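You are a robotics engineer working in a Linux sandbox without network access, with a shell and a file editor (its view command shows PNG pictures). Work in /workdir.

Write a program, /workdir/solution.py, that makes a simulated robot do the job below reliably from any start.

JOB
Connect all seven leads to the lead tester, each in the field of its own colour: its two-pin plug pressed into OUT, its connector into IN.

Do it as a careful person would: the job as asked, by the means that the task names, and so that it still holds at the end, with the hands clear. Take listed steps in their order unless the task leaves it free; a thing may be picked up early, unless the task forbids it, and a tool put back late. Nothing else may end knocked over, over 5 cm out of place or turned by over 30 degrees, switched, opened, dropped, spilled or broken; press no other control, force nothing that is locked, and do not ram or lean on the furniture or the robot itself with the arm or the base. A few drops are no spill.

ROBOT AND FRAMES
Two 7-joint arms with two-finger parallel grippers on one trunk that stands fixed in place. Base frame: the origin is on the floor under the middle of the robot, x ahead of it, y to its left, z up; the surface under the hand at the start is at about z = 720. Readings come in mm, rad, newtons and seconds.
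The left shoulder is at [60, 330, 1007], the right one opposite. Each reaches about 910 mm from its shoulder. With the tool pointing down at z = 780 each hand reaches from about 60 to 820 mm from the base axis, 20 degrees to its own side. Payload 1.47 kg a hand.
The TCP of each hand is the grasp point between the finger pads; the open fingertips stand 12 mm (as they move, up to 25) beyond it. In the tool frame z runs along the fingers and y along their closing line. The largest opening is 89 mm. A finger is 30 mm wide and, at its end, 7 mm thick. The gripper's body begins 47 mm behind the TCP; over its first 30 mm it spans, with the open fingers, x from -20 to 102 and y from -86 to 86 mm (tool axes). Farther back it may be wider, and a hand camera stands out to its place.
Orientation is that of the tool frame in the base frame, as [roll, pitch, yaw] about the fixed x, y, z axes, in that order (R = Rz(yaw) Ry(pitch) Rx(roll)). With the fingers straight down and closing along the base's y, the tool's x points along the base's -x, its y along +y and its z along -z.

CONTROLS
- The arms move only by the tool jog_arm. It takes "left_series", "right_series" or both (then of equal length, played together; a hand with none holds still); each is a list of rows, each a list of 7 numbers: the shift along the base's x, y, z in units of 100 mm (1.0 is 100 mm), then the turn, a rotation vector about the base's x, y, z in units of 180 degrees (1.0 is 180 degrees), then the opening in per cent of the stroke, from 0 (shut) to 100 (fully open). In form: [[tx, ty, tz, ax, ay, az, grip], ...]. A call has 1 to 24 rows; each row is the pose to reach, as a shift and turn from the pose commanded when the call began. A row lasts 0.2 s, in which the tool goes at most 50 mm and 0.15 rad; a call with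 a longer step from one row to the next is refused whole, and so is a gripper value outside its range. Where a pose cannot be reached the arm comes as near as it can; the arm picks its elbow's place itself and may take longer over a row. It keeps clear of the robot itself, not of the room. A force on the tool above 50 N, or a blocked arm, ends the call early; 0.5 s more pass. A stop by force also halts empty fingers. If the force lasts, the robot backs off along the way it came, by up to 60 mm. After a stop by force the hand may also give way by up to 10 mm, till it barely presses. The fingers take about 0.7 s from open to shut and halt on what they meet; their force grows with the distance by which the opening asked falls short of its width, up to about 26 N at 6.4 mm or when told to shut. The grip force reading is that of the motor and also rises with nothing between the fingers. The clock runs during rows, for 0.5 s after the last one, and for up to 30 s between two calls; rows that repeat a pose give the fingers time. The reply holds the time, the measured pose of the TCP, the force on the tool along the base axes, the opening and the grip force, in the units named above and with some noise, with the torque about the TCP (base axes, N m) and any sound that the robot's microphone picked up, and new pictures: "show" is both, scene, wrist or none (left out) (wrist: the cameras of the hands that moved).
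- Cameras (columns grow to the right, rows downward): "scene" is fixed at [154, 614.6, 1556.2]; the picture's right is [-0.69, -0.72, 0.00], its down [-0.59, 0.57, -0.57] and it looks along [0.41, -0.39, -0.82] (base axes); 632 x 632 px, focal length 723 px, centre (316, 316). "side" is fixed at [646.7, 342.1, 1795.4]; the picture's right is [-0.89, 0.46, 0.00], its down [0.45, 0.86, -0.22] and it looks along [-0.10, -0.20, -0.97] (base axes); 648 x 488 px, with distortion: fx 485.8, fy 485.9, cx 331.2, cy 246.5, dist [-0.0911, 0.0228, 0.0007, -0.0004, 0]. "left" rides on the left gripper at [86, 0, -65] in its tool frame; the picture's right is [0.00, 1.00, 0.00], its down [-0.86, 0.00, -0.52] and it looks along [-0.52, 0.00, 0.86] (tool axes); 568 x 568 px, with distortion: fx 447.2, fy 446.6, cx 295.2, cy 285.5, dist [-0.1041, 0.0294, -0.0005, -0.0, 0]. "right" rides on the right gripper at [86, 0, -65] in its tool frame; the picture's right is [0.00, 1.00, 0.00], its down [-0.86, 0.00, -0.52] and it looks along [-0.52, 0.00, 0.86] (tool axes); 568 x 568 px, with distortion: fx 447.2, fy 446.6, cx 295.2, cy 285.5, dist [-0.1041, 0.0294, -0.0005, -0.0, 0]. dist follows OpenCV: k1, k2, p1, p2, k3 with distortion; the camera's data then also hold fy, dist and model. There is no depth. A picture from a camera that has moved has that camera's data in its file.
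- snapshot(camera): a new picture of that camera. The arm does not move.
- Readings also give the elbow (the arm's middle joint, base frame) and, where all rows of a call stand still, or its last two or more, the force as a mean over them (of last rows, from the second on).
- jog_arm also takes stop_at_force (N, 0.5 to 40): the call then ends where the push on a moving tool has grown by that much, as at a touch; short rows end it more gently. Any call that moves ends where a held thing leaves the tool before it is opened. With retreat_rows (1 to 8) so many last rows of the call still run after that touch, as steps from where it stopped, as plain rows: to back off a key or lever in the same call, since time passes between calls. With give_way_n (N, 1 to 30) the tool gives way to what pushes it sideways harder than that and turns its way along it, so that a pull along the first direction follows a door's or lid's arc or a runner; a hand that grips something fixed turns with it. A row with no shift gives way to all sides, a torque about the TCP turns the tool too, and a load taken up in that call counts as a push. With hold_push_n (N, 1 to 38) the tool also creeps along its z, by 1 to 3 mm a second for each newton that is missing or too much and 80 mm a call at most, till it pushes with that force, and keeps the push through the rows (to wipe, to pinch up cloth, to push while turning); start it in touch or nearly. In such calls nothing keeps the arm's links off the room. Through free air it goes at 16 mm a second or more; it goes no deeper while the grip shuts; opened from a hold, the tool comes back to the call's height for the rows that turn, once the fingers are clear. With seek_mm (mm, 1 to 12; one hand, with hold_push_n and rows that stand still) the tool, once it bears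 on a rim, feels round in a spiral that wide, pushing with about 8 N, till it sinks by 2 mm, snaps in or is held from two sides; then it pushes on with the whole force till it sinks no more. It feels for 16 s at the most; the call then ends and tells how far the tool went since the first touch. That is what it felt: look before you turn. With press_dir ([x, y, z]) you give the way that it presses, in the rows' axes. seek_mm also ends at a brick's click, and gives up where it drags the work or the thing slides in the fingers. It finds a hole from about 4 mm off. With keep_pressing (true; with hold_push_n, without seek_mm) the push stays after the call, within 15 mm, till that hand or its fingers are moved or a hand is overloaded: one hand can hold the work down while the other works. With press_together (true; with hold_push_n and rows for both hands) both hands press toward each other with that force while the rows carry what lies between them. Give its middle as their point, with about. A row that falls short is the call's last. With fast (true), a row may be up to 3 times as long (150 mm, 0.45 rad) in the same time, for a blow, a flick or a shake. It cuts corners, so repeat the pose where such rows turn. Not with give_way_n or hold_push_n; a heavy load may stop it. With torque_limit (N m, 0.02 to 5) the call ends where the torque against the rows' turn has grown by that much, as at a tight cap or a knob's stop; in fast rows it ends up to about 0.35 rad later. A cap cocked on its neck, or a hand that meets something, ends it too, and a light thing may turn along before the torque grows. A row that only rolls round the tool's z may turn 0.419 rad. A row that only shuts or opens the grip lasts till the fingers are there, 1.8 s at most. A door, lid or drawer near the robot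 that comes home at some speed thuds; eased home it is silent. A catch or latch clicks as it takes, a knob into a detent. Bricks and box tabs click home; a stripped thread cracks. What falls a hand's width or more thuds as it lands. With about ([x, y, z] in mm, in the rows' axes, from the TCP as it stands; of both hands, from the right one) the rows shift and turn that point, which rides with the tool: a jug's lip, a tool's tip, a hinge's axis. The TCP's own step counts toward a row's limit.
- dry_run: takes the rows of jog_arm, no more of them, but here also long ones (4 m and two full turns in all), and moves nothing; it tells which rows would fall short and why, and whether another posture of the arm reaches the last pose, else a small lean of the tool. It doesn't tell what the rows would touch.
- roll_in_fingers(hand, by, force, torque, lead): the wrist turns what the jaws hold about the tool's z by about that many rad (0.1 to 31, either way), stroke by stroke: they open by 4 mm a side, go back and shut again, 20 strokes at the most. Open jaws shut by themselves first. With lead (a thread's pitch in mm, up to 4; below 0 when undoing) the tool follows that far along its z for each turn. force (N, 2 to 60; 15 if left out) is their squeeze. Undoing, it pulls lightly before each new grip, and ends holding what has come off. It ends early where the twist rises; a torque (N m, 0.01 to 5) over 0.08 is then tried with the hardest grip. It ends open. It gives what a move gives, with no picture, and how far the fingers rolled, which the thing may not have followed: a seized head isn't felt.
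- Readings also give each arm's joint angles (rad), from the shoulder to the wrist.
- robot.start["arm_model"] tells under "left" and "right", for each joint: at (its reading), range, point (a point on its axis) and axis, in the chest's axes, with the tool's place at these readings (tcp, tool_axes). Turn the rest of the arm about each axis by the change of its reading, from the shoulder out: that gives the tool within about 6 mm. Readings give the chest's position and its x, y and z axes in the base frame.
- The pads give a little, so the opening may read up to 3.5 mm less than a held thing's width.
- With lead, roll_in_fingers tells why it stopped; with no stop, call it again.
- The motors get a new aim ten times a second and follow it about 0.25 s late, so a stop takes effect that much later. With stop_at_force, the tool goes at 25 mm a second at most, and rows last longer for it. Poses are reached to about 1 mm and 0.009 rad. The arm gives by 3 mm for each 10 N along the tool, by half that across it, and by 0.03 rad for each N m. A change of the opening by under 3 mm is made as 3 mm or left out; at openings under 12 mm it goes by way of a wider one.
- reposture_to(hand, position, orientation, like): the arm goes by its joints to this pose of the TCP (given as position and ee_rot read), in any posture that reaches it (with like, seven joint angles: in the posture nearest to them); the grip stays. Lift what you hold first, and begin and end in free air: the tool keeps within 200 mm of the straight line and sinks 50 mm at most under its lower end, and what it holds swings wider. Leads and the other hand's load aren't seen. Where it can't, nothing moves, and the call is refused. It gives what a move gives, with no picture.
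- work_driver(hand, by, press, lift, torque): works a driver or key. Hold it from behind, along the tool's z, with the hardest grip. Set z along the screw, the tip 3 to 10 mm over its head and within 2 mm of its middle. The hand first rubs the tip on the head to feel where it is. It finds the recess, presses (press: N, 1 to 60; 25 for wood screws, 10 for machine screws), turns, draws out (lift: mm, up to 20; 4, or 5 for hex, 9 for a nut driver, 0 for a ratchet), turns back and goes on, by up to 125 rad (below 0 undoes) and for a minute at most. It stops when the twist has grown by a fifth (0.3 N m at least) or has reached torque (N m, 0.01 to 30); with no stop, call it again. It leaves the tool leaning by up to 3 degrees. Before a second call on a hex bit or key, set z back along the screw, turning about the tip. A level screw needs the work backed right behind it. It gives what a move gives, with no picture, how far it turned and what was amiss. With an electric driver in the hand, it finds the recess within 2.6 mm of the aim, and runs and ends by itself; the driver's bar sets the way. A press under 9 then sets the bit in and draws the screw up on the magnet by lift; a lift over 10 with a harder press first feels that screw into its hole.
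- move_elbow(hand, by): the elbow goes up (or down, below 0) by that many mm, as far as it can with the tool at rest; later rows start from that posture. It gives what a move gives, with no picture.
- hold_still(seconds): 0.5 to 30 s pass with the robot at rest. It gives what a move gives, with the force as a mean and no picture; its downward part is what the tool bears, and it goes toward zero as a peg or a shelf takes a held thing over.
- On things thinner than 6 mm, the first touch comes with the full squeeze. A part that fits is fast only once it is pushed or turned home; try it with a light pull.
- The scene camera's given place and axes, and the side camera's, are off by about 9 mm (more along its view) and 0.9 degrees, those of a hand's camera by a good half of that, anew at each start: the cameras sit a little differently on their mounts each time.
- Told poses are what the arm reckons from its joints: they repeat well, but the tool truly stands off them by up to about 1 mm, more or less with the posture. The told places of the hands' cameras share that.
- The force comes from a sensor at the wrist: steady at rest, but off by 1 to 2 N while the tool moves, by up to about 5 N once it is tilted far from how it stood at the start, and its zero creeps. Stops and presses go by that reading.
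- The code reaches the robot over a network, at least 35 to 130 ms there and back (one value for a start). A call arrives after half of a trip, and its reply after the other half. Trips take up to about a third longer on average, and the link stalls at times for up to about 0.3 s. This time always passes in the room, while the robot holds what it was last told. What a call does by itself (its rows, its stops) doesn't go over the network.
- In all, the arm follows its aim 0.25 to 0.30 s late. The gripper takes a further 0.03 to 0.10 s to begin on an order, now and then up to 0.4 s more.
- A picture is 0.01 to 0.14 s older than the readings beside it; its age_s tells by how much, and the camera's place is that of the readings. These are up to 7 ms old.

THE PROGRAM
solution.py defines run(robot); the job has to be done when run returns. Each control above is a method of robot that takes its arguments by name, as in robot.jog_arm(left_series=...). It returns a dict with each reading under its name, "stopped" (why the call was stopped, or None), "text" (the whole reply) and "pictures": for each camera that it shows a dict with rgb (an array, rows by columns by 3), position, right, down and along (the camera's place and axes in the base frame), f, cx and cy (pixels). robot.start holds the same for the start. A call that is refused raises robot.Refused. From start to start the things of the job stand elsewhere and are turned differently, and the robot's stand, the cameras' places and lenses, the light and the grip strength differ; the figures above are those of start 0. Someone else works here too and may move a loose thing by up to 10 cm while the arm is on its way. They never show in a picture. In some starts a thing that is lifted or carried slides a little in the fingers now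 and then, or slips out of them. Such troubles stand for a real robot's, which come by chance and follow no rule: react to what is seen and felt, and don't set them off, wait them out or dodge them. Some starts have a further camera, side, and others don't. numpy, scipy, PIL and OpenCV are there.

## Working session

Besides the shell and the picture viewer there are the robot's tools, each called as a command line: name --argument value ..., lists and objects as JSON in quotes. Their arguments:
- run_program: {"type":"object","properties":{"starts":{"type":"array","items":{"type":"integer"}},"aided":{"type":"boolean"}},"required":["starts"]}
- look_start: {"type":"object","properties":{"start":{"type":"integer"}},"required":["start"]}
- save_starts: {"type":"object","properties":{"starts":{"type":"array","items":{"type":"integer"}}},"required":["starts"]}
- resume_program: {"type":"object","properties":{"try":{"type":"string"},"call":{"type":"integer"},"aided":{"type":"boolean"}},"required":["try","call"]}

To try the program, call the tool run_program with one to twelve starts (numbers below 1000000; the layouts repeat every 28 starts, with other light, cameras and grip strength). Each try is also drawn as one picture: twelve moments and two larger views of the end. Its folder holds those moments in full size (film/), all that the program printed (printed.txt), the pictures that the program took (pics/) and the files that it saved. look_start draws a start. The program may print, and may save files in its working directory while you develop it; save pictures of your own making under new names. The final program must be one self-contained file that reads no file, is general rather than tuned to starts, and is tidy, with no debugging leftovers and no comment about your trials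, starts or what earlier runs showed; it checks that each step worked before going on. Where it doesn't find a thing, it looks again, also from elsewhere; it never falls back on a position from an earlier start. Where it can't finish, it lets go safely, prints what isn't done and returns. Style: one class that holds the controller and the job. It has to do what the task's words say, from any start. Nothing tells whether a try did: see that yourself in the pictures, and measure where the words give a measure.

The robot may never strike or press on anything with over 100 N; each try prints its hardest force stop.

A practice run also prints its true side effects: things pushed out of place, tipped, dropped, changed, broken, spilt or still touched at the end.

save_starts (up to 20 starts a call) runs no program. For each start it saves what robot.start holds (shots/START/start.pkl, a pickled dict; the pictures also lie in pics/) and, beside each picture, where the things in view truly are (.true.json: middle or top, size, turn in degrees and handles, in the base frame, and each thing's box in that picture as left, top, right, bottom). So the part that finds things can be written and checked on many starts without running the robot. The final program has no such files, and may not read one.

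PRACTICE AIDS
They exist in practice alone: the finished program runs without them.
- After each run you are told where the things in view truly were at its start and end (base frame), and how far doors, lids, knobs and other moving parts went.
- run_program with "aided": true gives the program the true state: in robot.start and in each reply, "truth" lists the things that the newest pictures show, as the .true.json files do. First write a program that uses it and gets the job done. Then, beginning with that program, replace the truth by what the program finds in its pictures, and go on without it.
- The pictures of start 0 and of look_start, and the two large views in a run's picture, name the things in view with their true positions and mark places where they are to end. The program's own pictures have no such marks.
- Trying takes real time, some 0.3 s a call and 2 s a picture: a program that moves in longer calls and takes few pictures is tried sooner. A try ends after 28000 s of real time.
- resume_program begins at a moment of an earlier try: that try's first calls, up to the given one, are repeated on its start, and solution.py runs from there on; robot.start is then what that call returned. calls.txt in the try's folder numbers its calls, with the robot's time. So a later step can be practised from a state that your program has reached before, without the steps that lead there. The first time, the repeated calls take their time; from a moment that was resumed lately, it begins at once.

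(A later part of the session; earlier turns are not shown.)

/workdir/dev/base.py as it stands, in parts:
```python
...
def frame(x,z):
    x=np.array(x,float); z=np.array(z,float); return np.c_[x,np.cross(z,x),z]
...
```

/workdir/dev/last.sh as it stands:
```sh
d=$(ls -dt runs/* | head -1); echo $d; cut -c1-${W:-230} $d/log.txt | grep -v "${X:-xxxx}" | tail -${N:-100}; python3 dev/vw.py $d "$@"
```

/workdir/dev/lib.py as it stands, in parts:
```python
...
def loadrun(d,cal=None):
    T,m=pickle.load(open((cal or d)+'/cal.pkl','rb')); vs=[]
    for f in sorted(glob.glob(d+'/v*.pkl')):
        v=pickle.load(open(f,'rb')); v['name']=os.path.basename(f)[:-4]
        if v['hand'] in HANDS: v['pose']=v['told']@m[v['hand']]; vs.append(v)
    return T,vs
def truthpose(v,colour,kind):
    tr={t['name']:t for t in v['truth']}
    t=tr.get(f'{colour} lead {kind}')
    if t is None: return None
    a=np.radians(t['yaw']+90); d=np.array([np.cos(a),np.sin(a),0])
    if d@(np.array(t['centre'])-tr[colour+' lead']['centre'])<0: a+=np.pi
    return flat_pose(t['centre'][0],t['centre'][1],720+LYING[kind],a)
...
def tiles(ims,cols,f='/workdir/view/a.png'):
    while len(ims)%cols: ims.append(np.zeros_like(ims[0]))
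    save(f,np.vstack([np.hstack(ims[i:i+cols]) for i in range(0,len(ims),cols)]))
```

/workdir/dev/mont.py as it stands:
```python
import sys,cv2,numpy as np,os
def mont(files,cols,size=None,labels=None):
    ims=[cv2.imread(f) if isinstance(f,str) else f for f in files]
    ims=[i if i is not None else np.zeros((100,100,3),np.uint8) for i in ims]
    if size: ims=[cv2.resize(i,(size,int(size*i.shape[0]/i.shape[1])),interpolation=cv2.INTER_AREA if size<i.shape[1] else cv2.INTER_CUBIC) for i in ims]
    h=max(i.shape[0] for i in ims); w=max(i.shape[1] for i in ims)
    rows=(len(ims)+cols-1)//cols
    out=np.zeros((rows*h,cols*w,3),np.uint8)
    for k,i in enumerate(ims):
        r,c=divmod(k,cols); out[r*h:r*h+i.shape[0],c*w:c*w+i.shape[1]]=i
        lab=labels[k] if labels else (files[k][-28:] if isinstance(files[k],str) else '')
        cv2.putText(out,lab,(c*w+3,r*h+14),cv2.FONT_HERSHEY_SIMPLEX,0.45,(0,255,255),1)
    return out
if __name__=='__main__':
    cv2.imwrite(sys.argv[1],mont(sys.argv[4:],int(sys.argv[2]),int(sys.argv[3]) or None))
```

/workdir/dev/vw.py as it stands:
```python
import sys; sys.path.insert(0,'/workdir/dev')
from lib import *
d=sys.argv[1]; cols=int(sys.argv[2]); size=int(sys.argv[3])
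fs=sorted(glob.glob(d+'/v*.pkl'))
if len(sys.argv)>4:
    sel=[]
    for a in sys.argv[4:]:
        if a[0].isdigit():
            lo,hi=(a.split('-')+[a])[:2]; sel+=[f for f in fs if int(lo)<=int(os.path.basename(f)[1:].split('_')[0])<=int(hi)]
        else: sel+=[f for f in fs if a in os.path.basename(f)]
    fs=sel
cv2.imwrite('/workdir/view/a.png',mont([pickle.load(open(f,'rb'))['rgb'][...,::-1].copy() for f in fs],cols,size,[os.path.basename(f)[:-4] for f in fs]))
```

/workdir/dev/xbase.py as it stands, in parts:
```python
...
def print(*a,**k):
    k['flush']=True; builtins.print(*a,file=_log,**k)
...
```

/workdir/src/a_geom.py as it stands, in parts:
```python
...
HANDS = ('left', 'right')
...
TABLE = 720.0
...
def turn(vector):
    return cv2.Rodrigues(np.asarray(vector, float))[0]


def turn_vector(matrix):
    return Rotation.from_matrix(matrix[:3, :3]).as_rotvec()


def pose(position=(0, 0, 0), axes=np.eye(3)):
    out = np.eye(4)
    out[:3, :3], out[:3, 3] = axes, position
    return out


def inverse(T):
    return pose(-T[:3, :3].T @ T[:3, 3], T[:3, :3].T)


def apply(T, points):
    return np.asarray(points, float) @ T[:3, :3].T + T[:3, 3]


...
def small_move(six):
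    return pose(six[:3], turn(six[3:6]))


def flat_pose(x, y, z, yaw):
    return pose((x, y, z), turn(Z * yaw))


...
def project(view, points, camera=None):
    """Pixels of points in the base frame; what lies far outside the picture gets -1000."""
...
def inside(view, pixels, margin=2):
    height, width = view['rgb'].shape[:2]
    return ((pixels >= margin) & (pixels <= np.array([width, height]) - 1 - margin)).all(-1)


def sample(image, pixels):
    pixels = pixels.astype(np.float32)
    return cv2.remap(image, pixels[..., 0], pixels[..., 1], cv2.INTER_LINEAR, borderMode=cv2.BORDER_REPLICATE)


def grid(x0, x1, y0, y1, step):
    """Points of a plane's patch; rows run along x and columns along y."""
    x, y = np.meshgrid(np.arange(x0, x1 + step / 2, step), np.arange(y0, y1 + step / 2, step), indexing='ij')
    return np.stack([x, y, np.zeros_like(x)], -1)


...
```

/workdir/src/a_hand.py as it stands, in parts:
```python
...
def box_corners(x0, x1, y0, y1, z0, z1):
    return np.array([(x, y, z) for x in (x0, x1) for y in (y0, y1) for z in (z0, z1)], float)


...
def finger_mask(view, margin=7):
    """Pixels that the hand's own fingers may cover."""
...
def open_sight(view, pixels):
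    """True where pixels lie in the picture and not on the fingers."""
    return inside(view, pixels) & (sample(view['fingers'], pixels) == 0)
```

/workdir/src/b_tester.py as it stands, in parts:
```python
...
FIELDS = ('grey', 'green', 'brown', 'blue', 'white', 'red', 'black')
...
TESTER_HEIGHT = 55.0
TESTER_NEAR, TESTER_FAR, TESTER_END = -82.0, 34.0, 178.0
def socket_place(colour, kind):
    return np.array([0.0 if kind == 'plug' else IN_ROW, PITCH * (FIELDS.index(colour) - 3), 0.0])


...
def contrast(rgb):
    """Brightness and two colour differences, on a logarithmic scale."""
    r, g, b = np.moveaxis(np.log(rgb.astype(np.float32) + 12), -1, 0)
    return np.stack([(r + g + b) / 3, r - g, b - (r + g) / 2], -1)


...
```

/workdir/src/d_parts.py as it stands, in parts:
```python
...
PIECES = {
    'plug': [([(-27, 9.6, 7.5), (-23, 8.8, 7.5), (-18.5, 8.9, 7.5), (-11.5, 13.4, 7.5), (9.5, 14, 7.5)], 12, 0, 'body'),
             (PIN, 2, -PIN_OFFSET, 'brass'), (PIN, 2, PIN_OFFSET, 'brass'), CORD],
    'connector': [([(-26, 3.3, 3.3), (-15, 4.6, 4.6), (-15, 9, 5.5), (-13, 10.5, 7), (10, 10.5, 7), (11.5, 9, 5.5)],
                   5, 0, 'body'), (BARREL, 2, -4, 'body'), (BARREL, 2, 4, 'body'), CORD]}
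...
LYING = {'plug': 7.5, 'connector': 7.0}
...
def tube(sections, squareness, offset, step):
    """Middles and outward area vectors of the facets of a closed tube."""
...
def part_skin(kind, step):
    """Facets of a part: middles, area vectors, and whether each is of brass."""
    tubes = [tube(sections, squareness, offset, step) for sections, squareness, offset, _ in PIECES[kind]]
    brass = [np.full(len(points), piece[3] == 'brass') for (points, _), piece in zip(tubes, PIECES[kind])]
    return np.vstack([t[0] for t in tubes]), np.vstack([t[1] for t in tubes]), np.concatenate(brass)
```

```bash
cd /workdir && W=330 X='^right n' sh dev/last.sh 6 260 4-21
```

```text
runs/010_start0
left n=12 t=3.0 real=0.8 p=[429.7 520.6 960. ] err=[-0.3  0.6  0. ] [0.002 0.004 0.004] F=[0.0, 0.1, -0.2] gap=88.9 q=[ 0.6  -0.35 -0.95  2.26 -0.41  1.1  -1.7 ]  
--- 0 0
{'name': 'white lead plug', 'centre': [598.0, 51.0, 807.0], 'size': [29.0, 15.0, 54.0], 'yaw': 99.0, 'tilt': 0, 'foot_top_z': [780.0, 834.0]}
raw (0, 0, 0) 2 real=3.6 [576.9, 47.6, 810.4] [-3.137, 0.546, -2.957] [0.7, -1.2, -0.1] 28.1 ['time_s: 23.7', 'the right tool went since the first touch: [-0.8, -0.4, -8.3]', 'stopped in row 2 (right hand): it sank and bears again, or is held from two sides; the commanded pose is now the measured one']
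{'name': 'white lead plug', 'centre': [597.0, 51.0, 790.0], 'size': [29.0, 15.0, 54.0], 'yaw': 100.0, 'tilt': 0, 'foot_top_z': [763.0, 817.0]}
raw (0, 0, 0) 1 real=0.4 [576.9, 47.6, 810.4] [-3.137, 0.546, -2.957] [0.8, -1.0, -1.1] 28.1 ['time_s: 24.6']
raw (0, 0, 32) 4 real=1.1 [577.1, 47.8, 842.3] [-3.137, 0.546, -2.957] [0.5, -1.1, -1.6] 28.1 ['time_s: 26.0']
{'name': 'white lead plug', 'centre': [597.0, 51.0, 822.0], 'size': [29.0, 15.0, 54.0], 'yaw': 100.0, 'tilt': 0, 'foot_top_z': [795.0, 849.0]}
--- 2.5 0
{'name': 'white lead plug', 'centre': [599.0, 51.0, 807.0], 'size': [29.0, 15.0, 54.0], 'yaw': 99.0, 'tilt': 1, 'foot_top_z': [780.0, 834.0]}
raw (0, 0, 0) 2 real=2.9 [576.9, 47.1, 810.1] [3.136, 0.552, -2.962] [0.9, -0.9, 0.0] 28.1 ['time_s: 31.7', 'the right tool went since the first touch: [-2.2, -1.1, -11.2]', 'stopped in row 2 (right hand): it sank and bears again, or is held from two sides; the commanded pose is now the measured one']
{'name': 'white lead plug', 'centre': [597.0, 51.0, 790.0], 'size': [29.0, 15.0, 54.0], 'yaw': 100.0, 'tilt': 1, 'foot_top_z': [763.0, 818.0]}
raw (0, 0, 0) 1 real=0.4 [576.9, 47.1, 810.1] [3.136, 0.552, -2.964] [1.0, -0.6, -0.7] 28.1 ['time_s: 32.6']
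raw (0, 0, 32) 4 real=1.1 [577.0, 47.0, 841.7] [3.134, 0.552, -2.962] [0.9, -1.3, -1.6] 28.1 ['time_s: 34.0']
{'name': 'white lead plug', 'centre': [597.0, 51.0, 822.0], 'size': [29.0, 15.0, 54.0], 'yaw': 100.0, 'tilt': 1, 'foot_top_z': [795.0, 849.0]}
--- 0 2
{'name': 'white lead plug', 'centre': [598.0, 53.0, 807.0], 'size': [29.0, 15.0, 54.0], 'yaw': 99.0, 'tilt': 1, 'foot_top_z': [780.0, 834.0]}
raw (0, 0, 0) 2 real=2.8 [577.1, 47.8, 812.9] [-3.133, 0.537, -2.972] [3.3, 0.7, -4.9] 28.1 ['time_s: 39.2', 'the right tool went since the first touch: [-0.7, -2.2, -9.3]', 'stopped in row 2 (right hand): it sank and bears again, or is held from two sides; the commanded pose is now the measured one']
{'name': 'white lead plug', 'centre': [597.0, 51.0, 793.0], 'size': [29.0, 15.0, 54.0], 'yaw': 99.0, 'tilt': 0, 'foot_top_z': [766.0, 820.0]}
raw (0, 0, 0) 1 real=0.6 [576.8, 47.8, 815.1] [-3.133, 0.538, -2.976] [1.2, -0.5, -4.7] 28.1 ['time_s: 40.1']
raw (0, 0, 32) 4 real=1.2 [577.4, 47.5, 848.2] [-3.133, 0.539, -2.979] [0.8, -1.1, -1.5] 28.1 ['time_s: 41.5']
{'name': 'white lead plug', 'centre': [597.0, 50.0, 828.0], 'size': [29.0, 15.0, 54.0], 'yaw': 99.0, 'tilt': 1, 'foot_top_z': [801.0, 855.0]}
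--- -2.5 -1.5
{'name': 'white lead plug', 'centre': [595.0, 50.0, 807.0], 'size': [29.0, 15.0, 54.0], 'yaw': 100.0, 'tilt': 0, 'foot_top_z': [780.0, 834.0]}
raw (0, 0, 0) 2 real=2.5 [576.1, 47.2, 811.4] [-3.14, 0.553, -2.969] [1.9, -0.5, -0.1] 28.1 ['time_s: 46.5', 'the right tool went since the first touch: [-1.0, 0.0, -8.9]', 'stopped in row 2 (right hand): it sank and bears again, or is held from two sides; the commanded pose is now the measured one']
{'name': 'white lead plug', 'centre': [597.0, 51.0, 792.0], 'size': [29.0, 15.0, 54.0], 'yaw': 100.0, 'tilt': 2, 'foot_top_z': [764.0, 819.0]}
raw (0, 0, 0) 1 real=0.4 [576.1, 47.2, 811.5] [-3.14, 0.553, -2.969] [1.6, -0.8, -0.6] 28.1 ['time_s: 47.3']
raw (0, 0, 32) 4 real=1.0 [576.0, 47.3, 842.9] [-3.138, 0.553, -2.969] [0.7, -1.3, -1.4] 28.1 ['time_s: 48.7']
{'name': 'white lead plug', 'centre': [597.0, 51.0, 823.0], 'size': [29.0, 15.0, 54.0], 'yaw': 100.0, 'tilt': 4, 'foot_top_z': [795.0, 851.0]}
--- -3.5 0.5
{'name': 'white lead plug', 'centre': [594.0, 51.0, 807.0], 'size': [29.0, 15.0, 54.0], 'yaw': 100.0, 'tilt': 2, 'foot_top_z': [779.0, 834.0]}
raw (0, 0, 0) 2 real=3.3 [575.8, 47.5, 811.6] [-3.131, 0.548, -2.966] [2.1, -0.6, -0.8] 28.1 ['time_s: 54.8', 'the right tool went since the first touch: [0.0, 0.2, -5.8]', 'stopped in row 2 (right hand): it sank and bears again, or is held from two sides; the commanded pose is now the measured one']
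{'name': 'white lead plug', 'centre': [596.0, 51.0, 792.0], 'size': [29.0, 15.0, 54.0], 'yaw': 100.0, 'tilt': 3, 'foot_top_z': [764.0, 819.0]}
raw (0, 0, 0) 1 real=0.4 [575.8, 47.5, 811.6] [-3.131, 0.548, -2.966] [1.7, -0.8, -0.3] 28.1 ['time_s: 55.6']
raw (0, 0, 32) 4 real=1.0 [575.4, 47.3, 843.4] [-3.131, 0.55, -2.965] [0.7, -0.8, -1.4] 28.1 ['time_s: 57.0']
{'name': 'white lead plug', 'centre': [597.0, 50.0, 824.0], 'size': [29.0, 15.0, 54.0], 'yaw': 100.0, 'tilt': 4, 'foot_top_z': [796.0, 851.0]}
--- 1.5 -2
{'name': 'white lead plug', 'centre': [600.0, 49.0, 807.0], 'size': [29.0, 15.0, 54.0], 'yaw': 100.0, 'tilt': 2, 'foot_top_z': [779.0, 834.0]}
raw (0, 0, 0) 2 real=5.8 [573.8, 48.8, 816.0] [-3.126, 0.539, -2.964] [1.3, -1.4, 0.0] 28.1 ['time_s: 66.5', 'the right tool went since the first touch: [-6.1, 2.9, -6.3]', 'stopped in row 2 (right hand): it sank and bears again, or is held from two sides; the commanded pose is now the measured one']
{'name': 'white lead plug', 'centre': [595.0, 52.0, 797.0], 'size': [29.0, 15.0, 54.0], 'yaw': 100.0, 'tilt': 6, 'foot_top_z': [768.0, 825.0]}
raw (0, 0, 0) 1 real=0.5 [573.7, 48.8, 816.0] [-3.126, 0.539, -2.964] [1.4, -0.9, -0.6] 28.1 ['time_s: 67.4']
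raw (0, 0, 32) 4 real=1.2 [573.8, 48.4, 847.9] [-3.126, 0.539, -2.964] [0.7, -1.1, -1.6] 28.1 ['time_s: 68.8']
{'name': 'white lead plug', 'centre': [595.0, 51.0, 829.0], 'size': [29.0, 15.0, 54.0], 'yaw': 99.0, 'tilt': 7, 'foot_top_z': [800.0, 857.0]}
```

View /workdir/view/a.png

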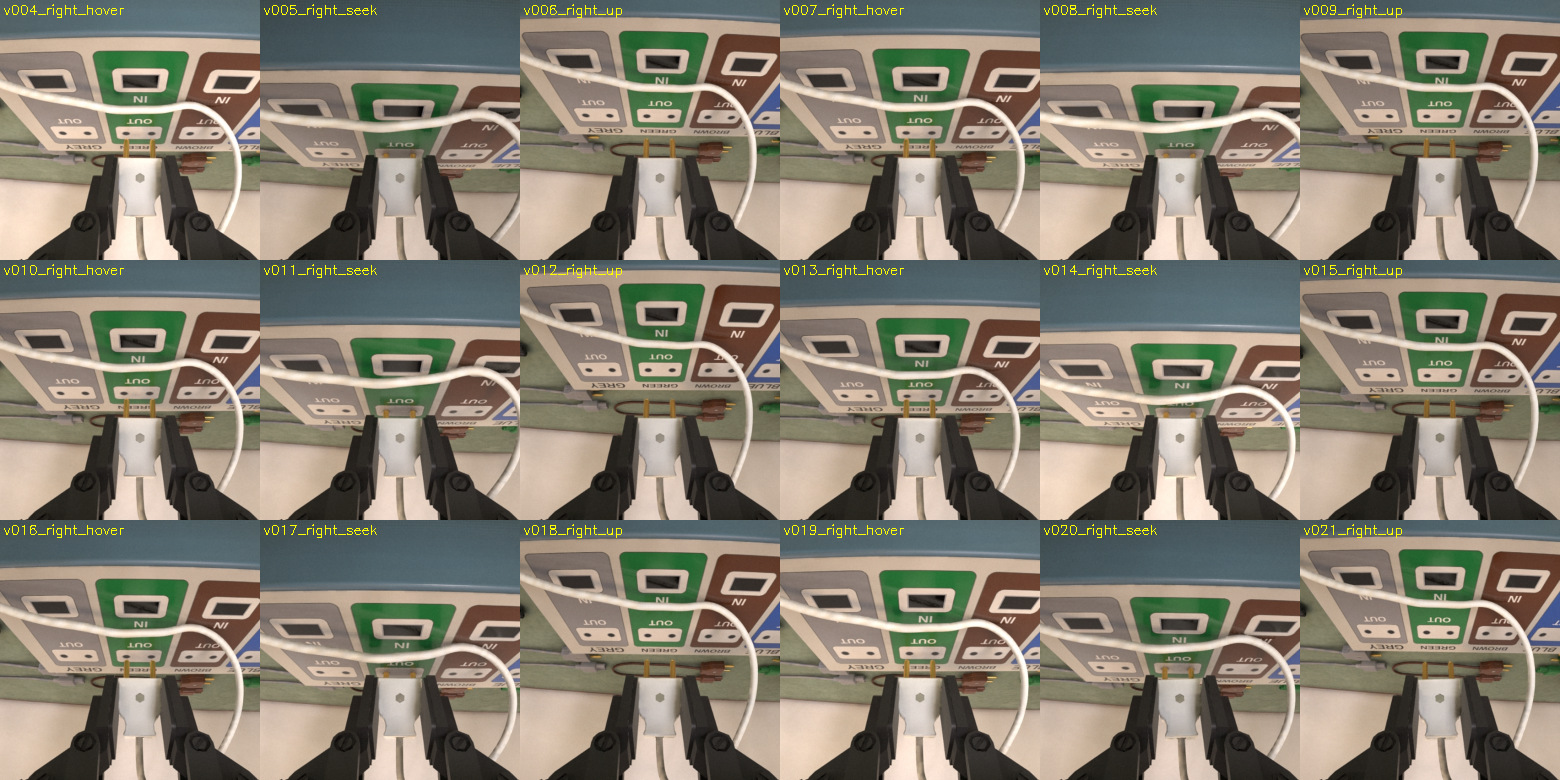

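```bash
cd /workdir && cat > src/e_see.py <<'E'


# ---------------------------------------------------------------- seeing the leads
# Colours are taken relative to the bare table beside them: mean contrast() and the spread of its brightness.

TABLE_TINT = np.array([-0.45, -0.10, -0.01])
TINTS = {'grey': (-0.05, 0.10, 0.08, 0.20), 'green': (-0.45, -0.42, -0.08, 0.22), 'brown': (-0.55, 0.36, -0.22, 0.22),
         'blue': (-0.21, -0.25, 0.70, 0.22), 'white': (0.52, 0.08, 0.05, 0.16), 'red': (-0.37, 1.00, -0.46, 0.22),
         'black': (-0.85, 0.09, 0.08, 0.20), 'brass': (0.0, 0.24, -0.48, 0.35),
         'table': (0.0, 0.0, 0.0, 0.14), 'shadow': (-0.38, 0.0, 0.0, 0.22), 'casing': (-0.35, -0.16, 0.30, 0.30)}
TESTER_BOX = box_corners(TESTER_NEAR, TESTER_FAR, -TESTER_END, TESTER_END, -TESTER_HEIGHT, 0)


def panel_white(view, tester):
    """Samples of contrast() on the plain rim of the tester's top."""
    pixels = project(view, apply(tester, grid(-79, 28, -120, 120, 1)[::107, ::48]))
    return list(sample(contrast(view['rgb']), pixels)[open_sight(view, pixels)])


def covered(view, *bodies):
    """Mask of the pixels that show these convex bodies (each a set of points in the base frame)."""
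    mask = np.zeros(view['rgb'].shape[:2], np.uint8)
    for points in bodies:
        q = apply(inverse(view['pose']), points)
        flat = q[:, :2] / np.maximum(q[:, 2:], 5)
        flat *= 1 + view['dist'][0] * np.minimum((flat ** 2).sum(1, keepdims=True), 0.8)
        cv2.fillConvexPoly(mask, cv2.convexHull(np.round(flat * view['f'] + view['c']).astype(np.int32)), 1)
    return mask


def tester_patch(tester, x0, x1, y0, y1, z0=0.0):
    """A block of the tester as slices that are short enough to stay straight in a distorted picture."""
    cuts = np.linspace(y0, y1, int((y1 - y0) / 50) + 2)
    return [apply(tester, box_corners(x0, x1, a, b, z0, 0)) for a, b in zip(cuts, cuts[1:])]


def tints(view, tester):
    """The picture's colours relative to the table."""
    if 'tints' not in view:
        full = contrast(cv2.GaussianBlur(view['rgb'].astype(np.float32), (0, 0), 0.9))
        hidden = view['fingers'] | covered(view, *tester_patch(tester, TESTER_NEAR - 3, TESTER_FAR + 3, -TESTER_END - 3,
                                                               TESTER_END + 3, -TESTER_HEIGHT))
        small, bare = (cv2.resize(a, None, fx=0.125, fy=0.125, interpolation=cv2.INTER_AREA)
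                       for a in (full, 1 - hidden.astype(np.float32)))
        shade = np.zeros_like(small) + (view['white'] + TABLE_TINT).astype(np.float32)
        for blur, spread in ((14, (0.5, 0.06, 0.1)), (7, (0.3, 0.04, 0.07)), (4, (0.18, 0.03, 0.05))):
            weight = (bare * np.exp(-0.5 * (((small - shade) / spread) ** 2).sum(-1))).astype(np.float32)[..., None]
            shade = ((cv2.GaussianBlur(small * weight, (0, 0), blur) + 0.01 * shade)
                     / (cv2.GaussianBlur(weight, (0, 0), blur)[..., None] + 0.01))
        view['tints'] = full - cv2.resize(shade, full.shape[1::-1])
    return view['tints']


def unlikeness(tint, name):
    """Squared distance of each pixel's tint from a material's, in units of its spread."""
    *mean, spread = TINTS[name]
    hue = np.array([0, mean[1], mean[2]])
    cover = np.diag([spread, 0.03, 0.04]) ** 2 + np.diag([0, 1, 1]) * (0.08 ** 2 * hue @ hue) + 0.04 * np.outer(hue, hue)
    whiten = np.linalg.cholesky(np.linalg.inv(cover)).T
    return cv2.transform(cv2.transform(tint, np.c_[whiten, -whiten @ mean]) ** 2, np.ones((1, 3)))


def evidence(view, tester, colour):
    """Two maps, from -1 to 1: does a pixel show this lead's plastic, and does it show brass?"""
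    tint = tints(view, tester)
    apart = {name: unlikeness(tint, name) for name in TINTS}
    maps = []
    for own in (colour, 'brass'):
        rival = np.minimum(np.min([apart[name] for name in TINTS if name != own], 0), 14)
        maps.append(np.clip((rival - apart[own]) / 5, -1, 1))
    maps[1] = np.maximum(maps[1], np.minimum(maps[0], 0))
    y = socket_place(colour, 'plug')[1]
    alike = covered(view, *(tester_patch(tester, TESTER_NEAR - 2, TESTER_FAR + 2, -TESTER_END - 2, TESTER_END + 2, -4)
                            if colour in ('white', 'grey') else tester_patch(tester, -78, 21, y - 24, y + 24)))
    maps[0] = np.where(alike > 0, np.minimum(maps[0], 0.15), maps[0])
    out = np.stack(maps, -1) * (view['fingers'] == 0)[..., None]
    out[[0, -1]] = out[:, [0, -1]] = 0
    return out.astype(np.float32)
E
cat > dev/p4.py <<'E'
import sys; sys.path.insert(0,'dev')
from lib import *
import time
def prep(s):
    T,vs=loadrun(f'runs/008_start{s}')
    for h in HANDS:
        w=np.median(sum([panel_white(v,T) for v in vs[8:16] if v['hand']==h],[]),0)
        for v in vs:
            if v['hand']==h: v['white']=w
    return T,vs
PAL={'grey':(150,150,150),'green':(0,200,0),'brown':(140,70,20),'blue':(40,80,255),'white':(255,255,255),'red':(255,0,0),'black':(0,0,0)}
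def labels(v,T):
    out=np.zeros(v['rgb'].shape,np.float32)+(70,100,90)
    for c in FIELDS:
        e=evidence(v,T,c); a=np.clip(e[...,:1]*0.5+0.5,0,1)*(e[...,:1]!=0); out=out*(1-a)+a*PAL[c]
    a=np.clip(e[...,1:],0,1); out=out*(1-a)+a*(255,220,0)
    return out.astype(np.uint8)
if __name__=='__main__':
    ims=[]
    for s in map(int,sys.argv[1].split(',')):
        T,vs=prep(s)
        for i in map(int,sys.argv[2].split(',')):
            t=time.time(); ims+=[cv2.resize(x,(400,400),interpolation=cv2.INTER_AREA) for x in (vs[i]['rgb'],labels(vs[i],T))]
    print(time.time()-t); tiles(ims,4)
E
python3 dev/p4.py 8,11 1,6,19,27
```

```text
0.14505910873413086
```

View /workdir/view/a.png

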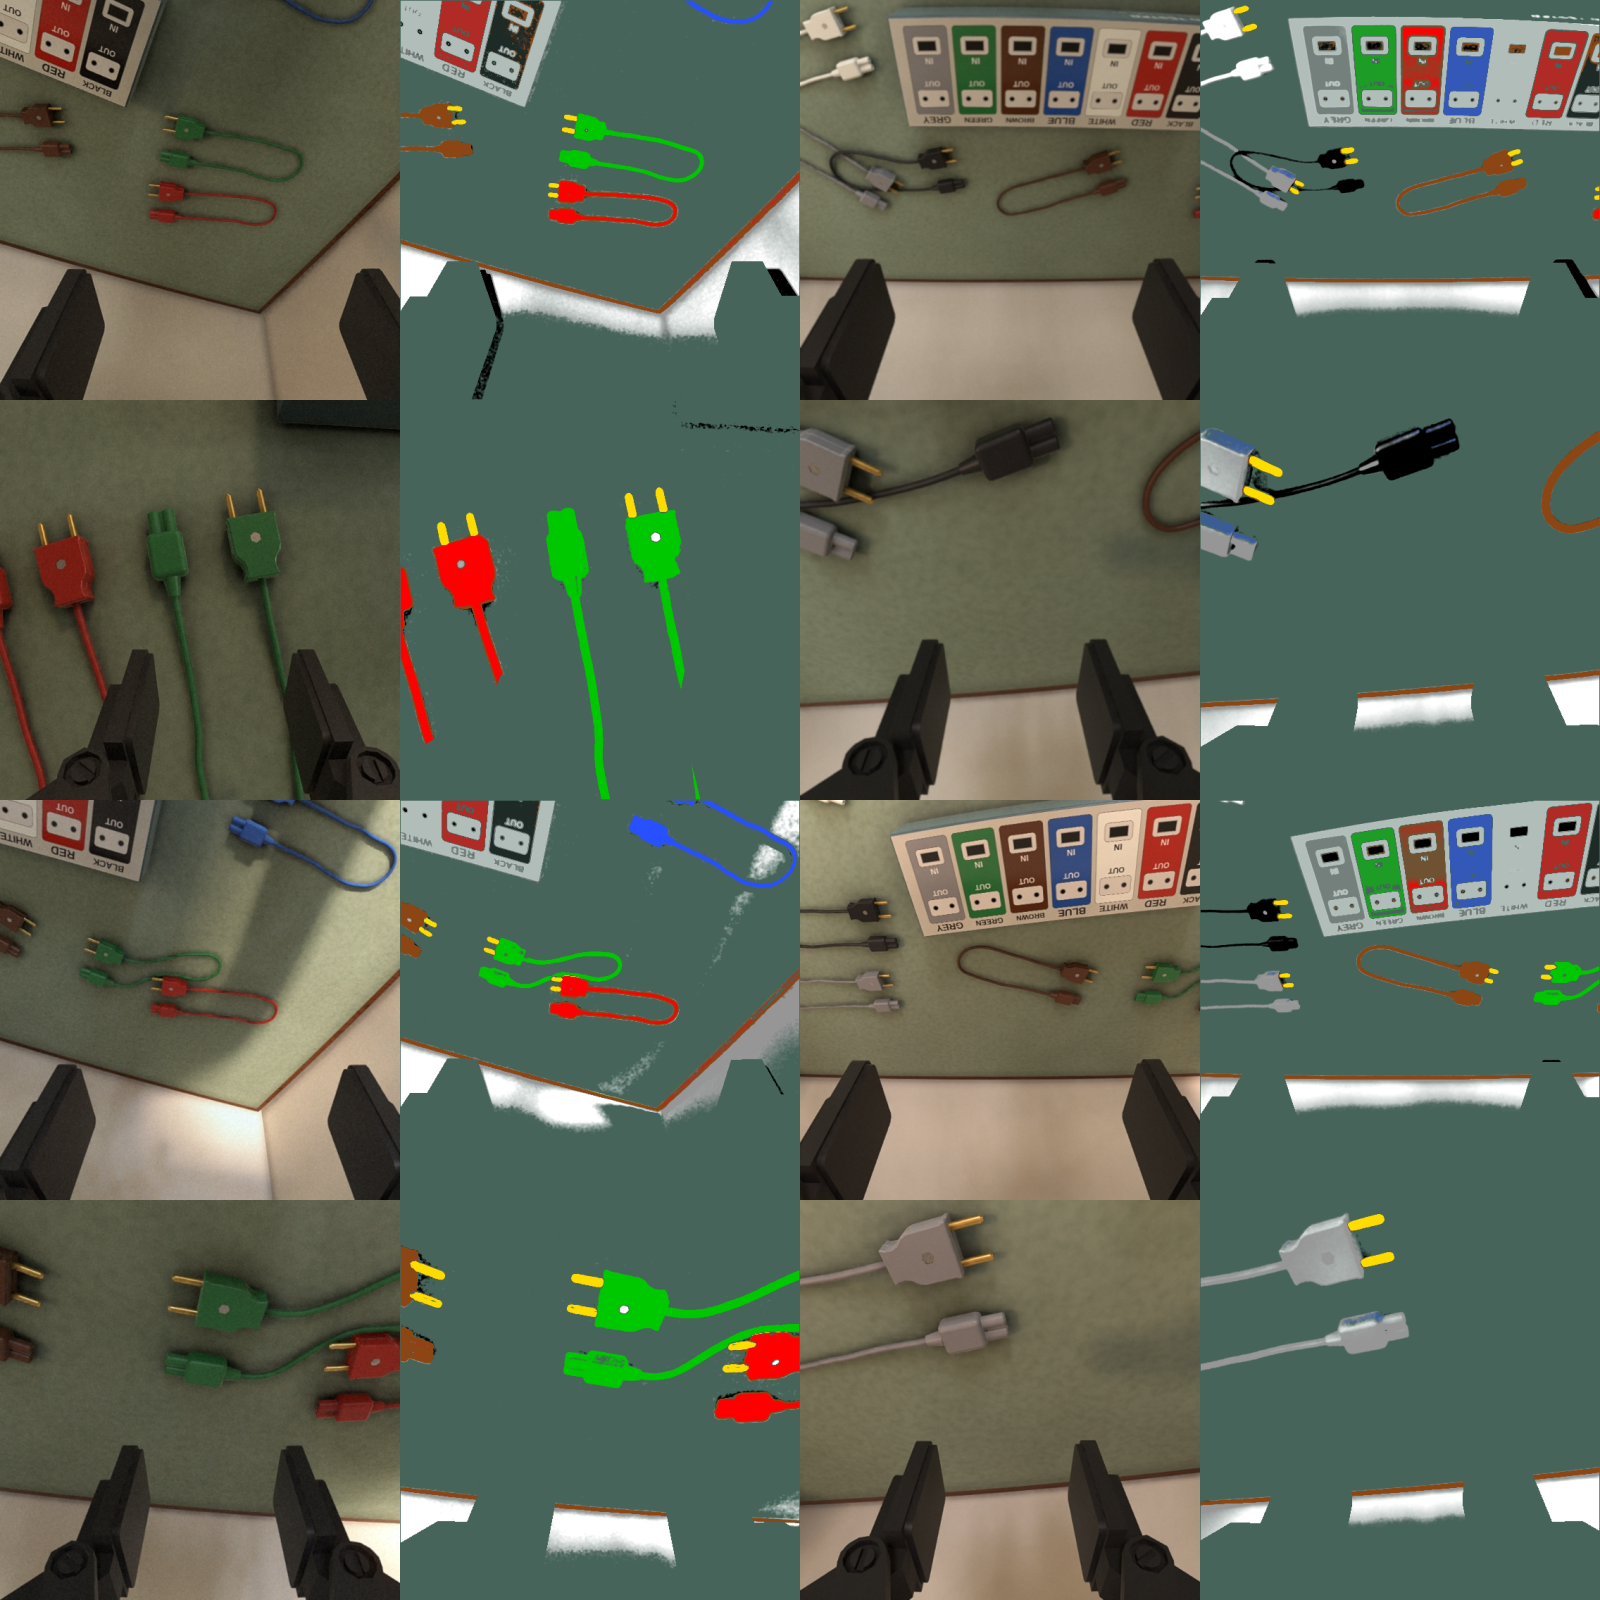

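```bash
cd /workdir && python3 - <<'E'
s=open('src/e_see.py').read()
s=s.replace("""'table': (0.0, 0.0, 0.0, 0.14), 'shadow': (-0.38, 0.0, 0.0, 0.22), 'casing': (-0.35, -0.16, 0.30, 0.30)}""",
"""'table': (0.0, 0.0, 0.0, 0.14), 'shadow': (-0.38, 0.0, 0.0, 0.22), 'sunlit': (0.35, 0.03, -0.07, 0.22),
         'casing': (-0.35, -0.16, 0.30, 0.30)}
DAYLIGHT = np.array([0.0, -0.022, 0.06])""")
s=s.replace("""    cover = np.diag([spread, 0.03, 0.04]) ** 2 + np.diag([0, 1, 1]) * (0.08 ** 2 * hue @ hue) + 0.04 * np.outer(hue, hue)
""","""    cover = (np.diag([spread, 0.025, 0.03]) ** 2 + np.diag([0, 1, 1]) * (0.08 ** 2 * hue @ hue)
             + 0.05 * np.outer(hue, hue) + np.outer(DAYLIGHT, DAYLIGHT))
""")
s+='''

def sight(view, tester, colour, known=()):
    """A view's evidence for a lead, without lens distortion; known (kind, pose) parts are blanked out."""
    maps = evidence(view, tester, colour)
    for kind, part in known:
        maps[cv2.dilate(covered(view, *part_blocks(kind, part)), np.ones((5, 5), np.uint8)) > 0] = -0.3
    lens = np.array([[view['f'][0], 0, view['c'][0]], [0, view['f'][1], view['c'][1]], [0, 0, 1]])
    wide = lens + np.outer((36, 36, 0), Z)
    places = cv2.initUndistortRectifyMap(lens, view['dist'], None, wide, (640, 640), cv2.CV_32FC2)[0]
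    return {'view': view, 'raw': maps, 'maps': sample(maps, places), 'matrix': wide @ inverse(view['pose'])[:3],
            'eye': view['pose'][:3, 3]}


def softened(sights, place, blur):
    """The sights with their maps blurred by so many mm at this place."""
    return [dict(s, maps=cv2.GaussianBlur(s['maps'], (0, 0), min(
        12.0, blur * s['view']['f'][0] / np.linalg.norm(s['eye'] - place)))) for s in sights]


def look_up(maps, homogeneous):
    depth = np.maximum(homogeneous[..., 2, :], 1.0)
    return cv2.remap(maps, homogeneous[..., 0, :] / depth, homogeneous[..., 1, :] / depth, cv2.INTER_LINEAR)


def pose_scores(sights, skin, poses):
    """The evidence (mm2) within the part's outline, summed over the sights, for each of many poses."""
    points, areas, brass = skin
    corners = np.vstack([points.T, np.ones(len(points))]).astype(np.float32)
    total = np.zeros(len(poses))
    for s in sights:
        eye = np.einsum('nji,nj->ni', poses[:, :3, :3], s['eye'] - poses[:, :3, 3])
        shown = np.maximum((eye @ areas.T - (points * areas).sum(1)).astype(np.float32), 0)
        values = look_up(s['maps'], ((s['matrix'] @ poses).astype(np.float32).reshape(-1, 4) @ corners)
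                         .reshape(len(poses), 3, -1))
        total += (shown * np.where(brass, 1.5 * values[..., 1], values[..., 0])).sum(1) / np.linalg.norm(eye, axis=1)
    lowest = (poses[:, 2].astype(np.float32) @ corners).min(1)
    return total - 8.0 * len(sights) * np.maximum(TABLE - 0.5 - lowest, 0) ** 2


def many_moves(sixes):
    out = np.tile(np.eye(4), (len(sixes), 1, 1))
    out[:, :3, :3], out[:, :3, 3] = Rotation.from_rotvec(sixes[:, 3:]).as_matrix(), sixes[:, :3]
    return out


def climb(sights, skin, part, spread, rounds, count, stiffness=0.0):
    """The best pose near a given one, by a random search that narrows; spread: mm and rad in the part's frame."""
    random = np.random.default_rng(0)
    mean, shape = np.zeros(6), np.eye(6)
    for _ in range(rounds):
        half = random.standard_normal((count // 2, 6)) @ np.linalg.cholesky(shape).T
        tries = mean + np.vstack([half, -half])
        scores = pose_scores(sights, skin, part @ many_moves(tries * spread)) - stiffness * (tries ** 2).sum(1)
        best = tries[np.argsort(-scores)[:count // 6]]
        shape = 0.3 * shape + 0.7 * (best - mean).T @ (best - mean) / len(best) + 1e-6 * np.eye(6)
        mean = best.mean(0)
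    part = part @ small_move(mean * spread)
    return pose_scores(sights, skin, part[None])[0], part


def likeness(sights, kind, part):
    """How well a pose explains the pictures: from -1 to 1, high where the outline is filled and stands free."""
    sums, counts = np.zeros(3), np.zeros(3)
    for s in sights:
        blocks = part_blocks(kind, part)
        brass = [piece[3] == 'brass' for piece in PIECES[kind]]
        body, pins = (covered(s['view'], *(b for b, made in zip(blocks, brass) if made == wanted)) > 0
                      for wanted in (False, True))
        away = cv2.distanceTransform((~(body | pins)).astype(np.uint8), cv2.DIST_L2, 3)
        away *= np.linalg.norm(s['eye'] - part[:3, 3]) / s['view']['f'][0]
        for k, values in enumerate((s['raw'][body, 0], -s['raw'][(away > 1.5) & (away < 5), 0], s['raw'][pins & ~body, 1])):
            sums[k] += values.sum()
            counts[k] += np.count_nonzero(values)
    fill, free, pins = sums / (counts + 30)
    return min(fill, (fill + free) / 2 - 0.5 * (1 - free)) + (0.4 * min(pins - 0.3, 0) if kind == 'plug' else 0)


def blob_places(sights, places, count):
    """Those of the places at which the sights show a lump of the lead's colour."""
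    votes, seen = np.zeros(len(places)), np.zeros(len(places))
    corners = np.vstack([places.T, np.ones(len(places))])
    corners = np.pad(corners, ((0, 0), (0, -len(places) % 1000)), mode='edge').reshape(4, -1, 1000).swapaxes(0, 1)
    for s in sights:
        scale = s['view']['f'][0] / max(s['eye'][2] - TABLE, 150) / 1.2
        inner, outer = (cv2.GaussianBlur(s['maps'][..., 0] + (s['maps'][..., 0] != 0), (0, 0), b * scale) for b in (3, 14))
        maps = np.stack([inner - 0.8 * outer, (s['maps'][..., 0] != 0).astype(np.float32)], -1)
        values = look_up(maps, (s['matrix'] @ corners).astype(np.float32)).reshape(-1, 2)[:len(places)]
        votes += values[:, 0] * values[:, 1]
        seen += values[:, 1]
    votes, found = votes / (seen + 0.7), []
    while len(found) < count and votes.max() > 0.15:
        found.append(places[np.argmax(votes)])
        votes[np.linalg.norm(places - found[-1], axis=1) < 18] = 0
    return found


def fit_part(sights, kind, place, lying):
    """The best pose of a part near a place: lying flat on the table, or turned in any way."""
    sights = [s for s in sights if inside(s['view'], project(s['view'], place), -15)]
    if lying:
        seeds = np.array([flat_pose(*place[:2], TABLE + LYING[kind], yaw) for yaw in np.radians(np.arange(0, 360, 10))])
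    else:
        seeds = np.array([pose(place, axes) for axes in Rotation.random(700, random_state=0).as_matrix()])
    seeds = seeds @ pose(X * 4)
    freedom = np.array([1, 1, 0, 0, 0, 1]) if lying else np.ones(6)
    soft = softened(sights, place, 2.0)
    fits = sorted(zip(pose_scores(soft, SKINS[kind][0], seeds), seeds), key=lambda fit: -fit[0])[:4 if lying else 10]
    fits += [(0, part @ pose(-8 * X, turn(Z * np.pi))) for _, part in fits[:2]]
    fits = [climb(soft, SKINS[kind][0], part, freedom * (3, 3, 3, 0.4, 0.2, 0.2), 5, 60) for _, part in fits]
    sharp = softened(sights, place, 0.8)
    fits = [climb(sharp, SKINS[kind][1], part, freedom * (1, 1, 1, 0.15, 0.06, 0.06), 5 if lying else 9, 72)
            for _, part in sorted(fits, key=lambda fit: -fit[0])[:2 if lying else 3]]
    score, part = max(fits, key=lambda fit: fit[0])
    return {'pose': part, 'score': score, 'lying': lying, 'likeness': likeness(sights, kind, part)}
'''
open('src/e_see.py','w').write(s)
s=open('src/d_parts.py').read()
s+='''

SKINS = {kind: (part_skin(kind, 4.5), part_skin(kind, 2.0)) for kind in PIECES}
BLOCKS = {kind: [tube(*piece[:3], 3.0)[0] for piece in pieces] for kind, pieces in PIECES.items()}


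def part_blocks(kind, part):
    """The pieces of a part at a pose, each as a set of points in the base frame."""
    return [apply(part, points) for points in BLOCKS[kind]]
'''
open('src/d_parts.py','w').write(s)
E
cat >> dev/lib.py <<'E'
def prep(d,cal=None,calviews=slice(8,16)):
    T,vs=loadrun(d,cal); cv=loadrun(cal)[1] if cal else vs[calviews]
    for h in HANDS:
        w=np.median(sum([panel_white(v,T) for v in cv if v['hand']==h],[]),0)
        for v in vs:
            if v['hand']==h: v['white']=w; v['fingers']=finger_mask(v)
    return T,vs
PAL={'grey':(150,150,150),'green':(0,200,0),'brown':(140,70,20),'blue':(40,80,255),'white':(255,255,255),'red':(255,0,0),'black':(0,0,0)}
def labels(v,T):
    out=np.zeros(v['rgb'].shape,np.float32)+(70,100,90)
    for c in FIELDS:
        e=evidence(v,T,c); a=np.clip(e[...,:1]*0.5+0.5,0,1)*(e[...,:1]!=0); out=out*(1-a)+a*PAL[c]
    a=np.clip(e[...,1:],0,1); out=out*(1-a)+a*(255,220,0)
    return out.astype(np.uint8)
def perr(P,Q):
    D=inverse(Q)@P
    if D[2,2]<0: D=D@pose(axes=turn(X*np.pi))
    return np.r_[D[:3,3],np.degrees(turn_vector(D))]
E
cat > dev/p5.py <<'E'
import sys; sys.path.insert(0,'dev')
from lib import *
import time
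for s in map(int,sys.argv[1].split(',')):
    T,vs=prep(f'runs/008_start{s}'); ims=[]
    plane=grid(280,950,-420,640,4).reshape(-1,3)+Z*728
    for c in FIELDS:
        t=time.time(); known=[]
        for k in PIECES:
            S=[sight(v,T,c,known) for v in vs[:8]]
            fits=sorted((fit_part(S,k,p,True) for p in blob_places(S,plane,4)),key=lambda f:-f['likeness'])
            f=fits[0]; known.append((k,f['pose'])); Q=truthpose(vs[0],c,k)
            print(s,c,k,np.array([x['likeness'] for x in fits]),f['pose'][:2,3],'' if Q is None else perr(f['pose'],Q)[[0,1,5]],round(time.time()-t,1))
E
python3 dev/p5.py 5,8,11
```

```text
5 grey plug [ 0.73  0.73 -0.   -0.01] [ 776.79 -155.27]  1.1
5 grey connector [ 0.74  0.74 -0.3  -0.37] [ 827.81 -145.7 ]  2.0
5 green plug [0.73 0.72 0.11 0.1 ] [608.4  377.01]  0.7
5 green connector [ 0.78  0.78 -0.15 -0.21] [658.47 388.45]  1.2
5 brown plug [0.75 0.75 0.   0.  ] [740.05  99.89] [-0.12  0.01 -1.16] 1.1
5 brown connector [ 0.79  0.79  0.79 -0.27] [785.42 124.23] [0.49 0.39 0.16] 2.0
5 blue plug [0.84 0.82 0.04 0.04] [499.35 352.46] [-1.44  0.43 -0.45] 0.7
5 blue connector [ 0.82  0.82  0.46 -0.26] [550.75 356.57] [-0.58 -0.22 -0.79] 1.4
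5 white plug [ 0.61  0.   -0.12 -0.14] [ 388.47 -154.63] [ 1.11  0.96 -0.18] 0.7
5 white connector [ 0.73  0.69  0.69 -0.28] [ 436.58 -174.31] [ 0.51  0.63 -0.29] 1.4
5 red plug [ 0.87  0.83 -0.03 -0.03] [724.56 295.26] [-0.37  0.49  0.49] 1.1
5 red connector [ 0.73  0.73 -0.53 -0.54] [775.02 286.8 ] [-0.58 -1.13 -0.37] 2.0
5 black plug [ 0.48  0.47 -0.24 -0.24] [717.34 -72.97] [ 1.21  0.23 -0.16] 0.9
5 black connector [ 0.42  0.42 -0.36 -0.61] [765.65 -55.14] [2.23 0.55 0.87] 2.0
8 grey plug [0.74 0.74 0.74 0.  ] [ 714.96 -210.37]  1.3
8 grey connector [ 0.72  0.72  0.02 -0.1 ] [ 753.69 -245.04]  2.1
8 green plug [0.67 0.26 0.08 0.08] [621.89 295.5 ]  1.1
8 green connector [ 0.69  0.69  0.38 -0.22] [671.94 306.81]  2.0
8 brown plug [0.77 0.77 0.02 0.02] [681.68 117.43] [ 0.02  1.43 -0.85] 1.2
8 brown connector [0.75 0.75 0.11 0.08] [729.25 136.58] [-0.59  2.18 -0.11] 2.1
8 blue plug [0.82 0.24 0.07 0.03] [390.29 241.33] [ 0.55 -1.75  0.45] 0.7
8 blue connector [ 0.8   0.8   0.24 -0.36] [441.7  247.46] [ 0.45 -1.33  0.23] 1.4
8 white plug [ 0.61  0.6  -0.04 -0.05] [ 492.85 -219.47] [-1.19  1.43  0.1 ] 1.0
8 white connector [ 0.75  0.75  0.74 -0.44] [ 543.47 -210.92] [-1.56  1.89  0.73] 2.0
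8 red plug [ 0.86  0.85 -0.04 -0.04] [734.84 310.77] [ 0.84 -1.47  0.26] 1.1
8 red connector [ 0.74  0.73  0.44 -0.44] [783.51 327.93] [ 0.58 -1.73 -0.62] 2.0
8 black plug [ 0.61  0.6  -0.15 -0.15] [ 674.47 -122.6 ] [-0.3   1.61 -0.39] 1.3
8 black connector [ 0.54  0.54 -0.35 -0.35] [ 725.2  -114.17] [0.18 1.8  0.41] 2.8
11 grey plug [0.76 0.29 0.02 0.02] [ 720.88 -231.9 ]  1.2
11 grey connector [ 0.8   0.8   0.8  -0.32] [ 772.71 -231.02]  2.4
11 green plug [0.73 0.3  0.1  0.05] [705.72 212.28]  1.2
11 green connector [ 0.73  0.73 -0.13 -0.14] [757.11 211.85]  2.3
11 brown plug [0.83 0.82 0.01 0.  ] [707.7   85.41] [ 1.29  0.65 -0.67] 1.3
11 brown connector [0.85 0.84 0.03 0.03] [756.45  69.44] [ 0.99  1.87 -0.35] 2.2
11 blue plug [ 0.81  0.1   0.05 -0.17] [430.56 322.12] [-2.13 -0.36  0.23] 0.7
11 blue connector [0.84 0.84 0.77 0.77] [482.   325.75] [-1.79 -0.94 -0.27] 1.6
11 white plug [ 0.1  -0.29 -0.29 -0.44] [ 412.09 -202.2 ] [ 0.78  0.2  -0.42] 0.7
11 white connector [ 0.47  0.47  0.33 -0.31] [ 459.73 -222.09] [0.75 0.58 0.47] 1.6
11 red plug [ 0.85  0.2  -0.07 -0.08] [726.29 318.06] [-1.93  0.78  2.16] 1.0
11 red connector [ 0.75  0.74 -0.44 -0.45] [775.37 332.56] [-1.67 -0.24  0.54] 2.0
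11 black plug [ 0.75  0.75 -0.2  -0.23] [ 601.8  -204.55] [ 1.43 -0.82 -0.69] 1.2
11 black connector [ 0.59  0.59  0.59 -0.87] [ 653.27 -205.61] [ 1.39 -0.3   0.44] 2.4/workdir/src/e_see.py:152: RuntimeWarning: overflow encountered in multiply
  away *= np.linalg.norm(s['eye'] - part[:3, 3]) / s['view']['f'][0]
```

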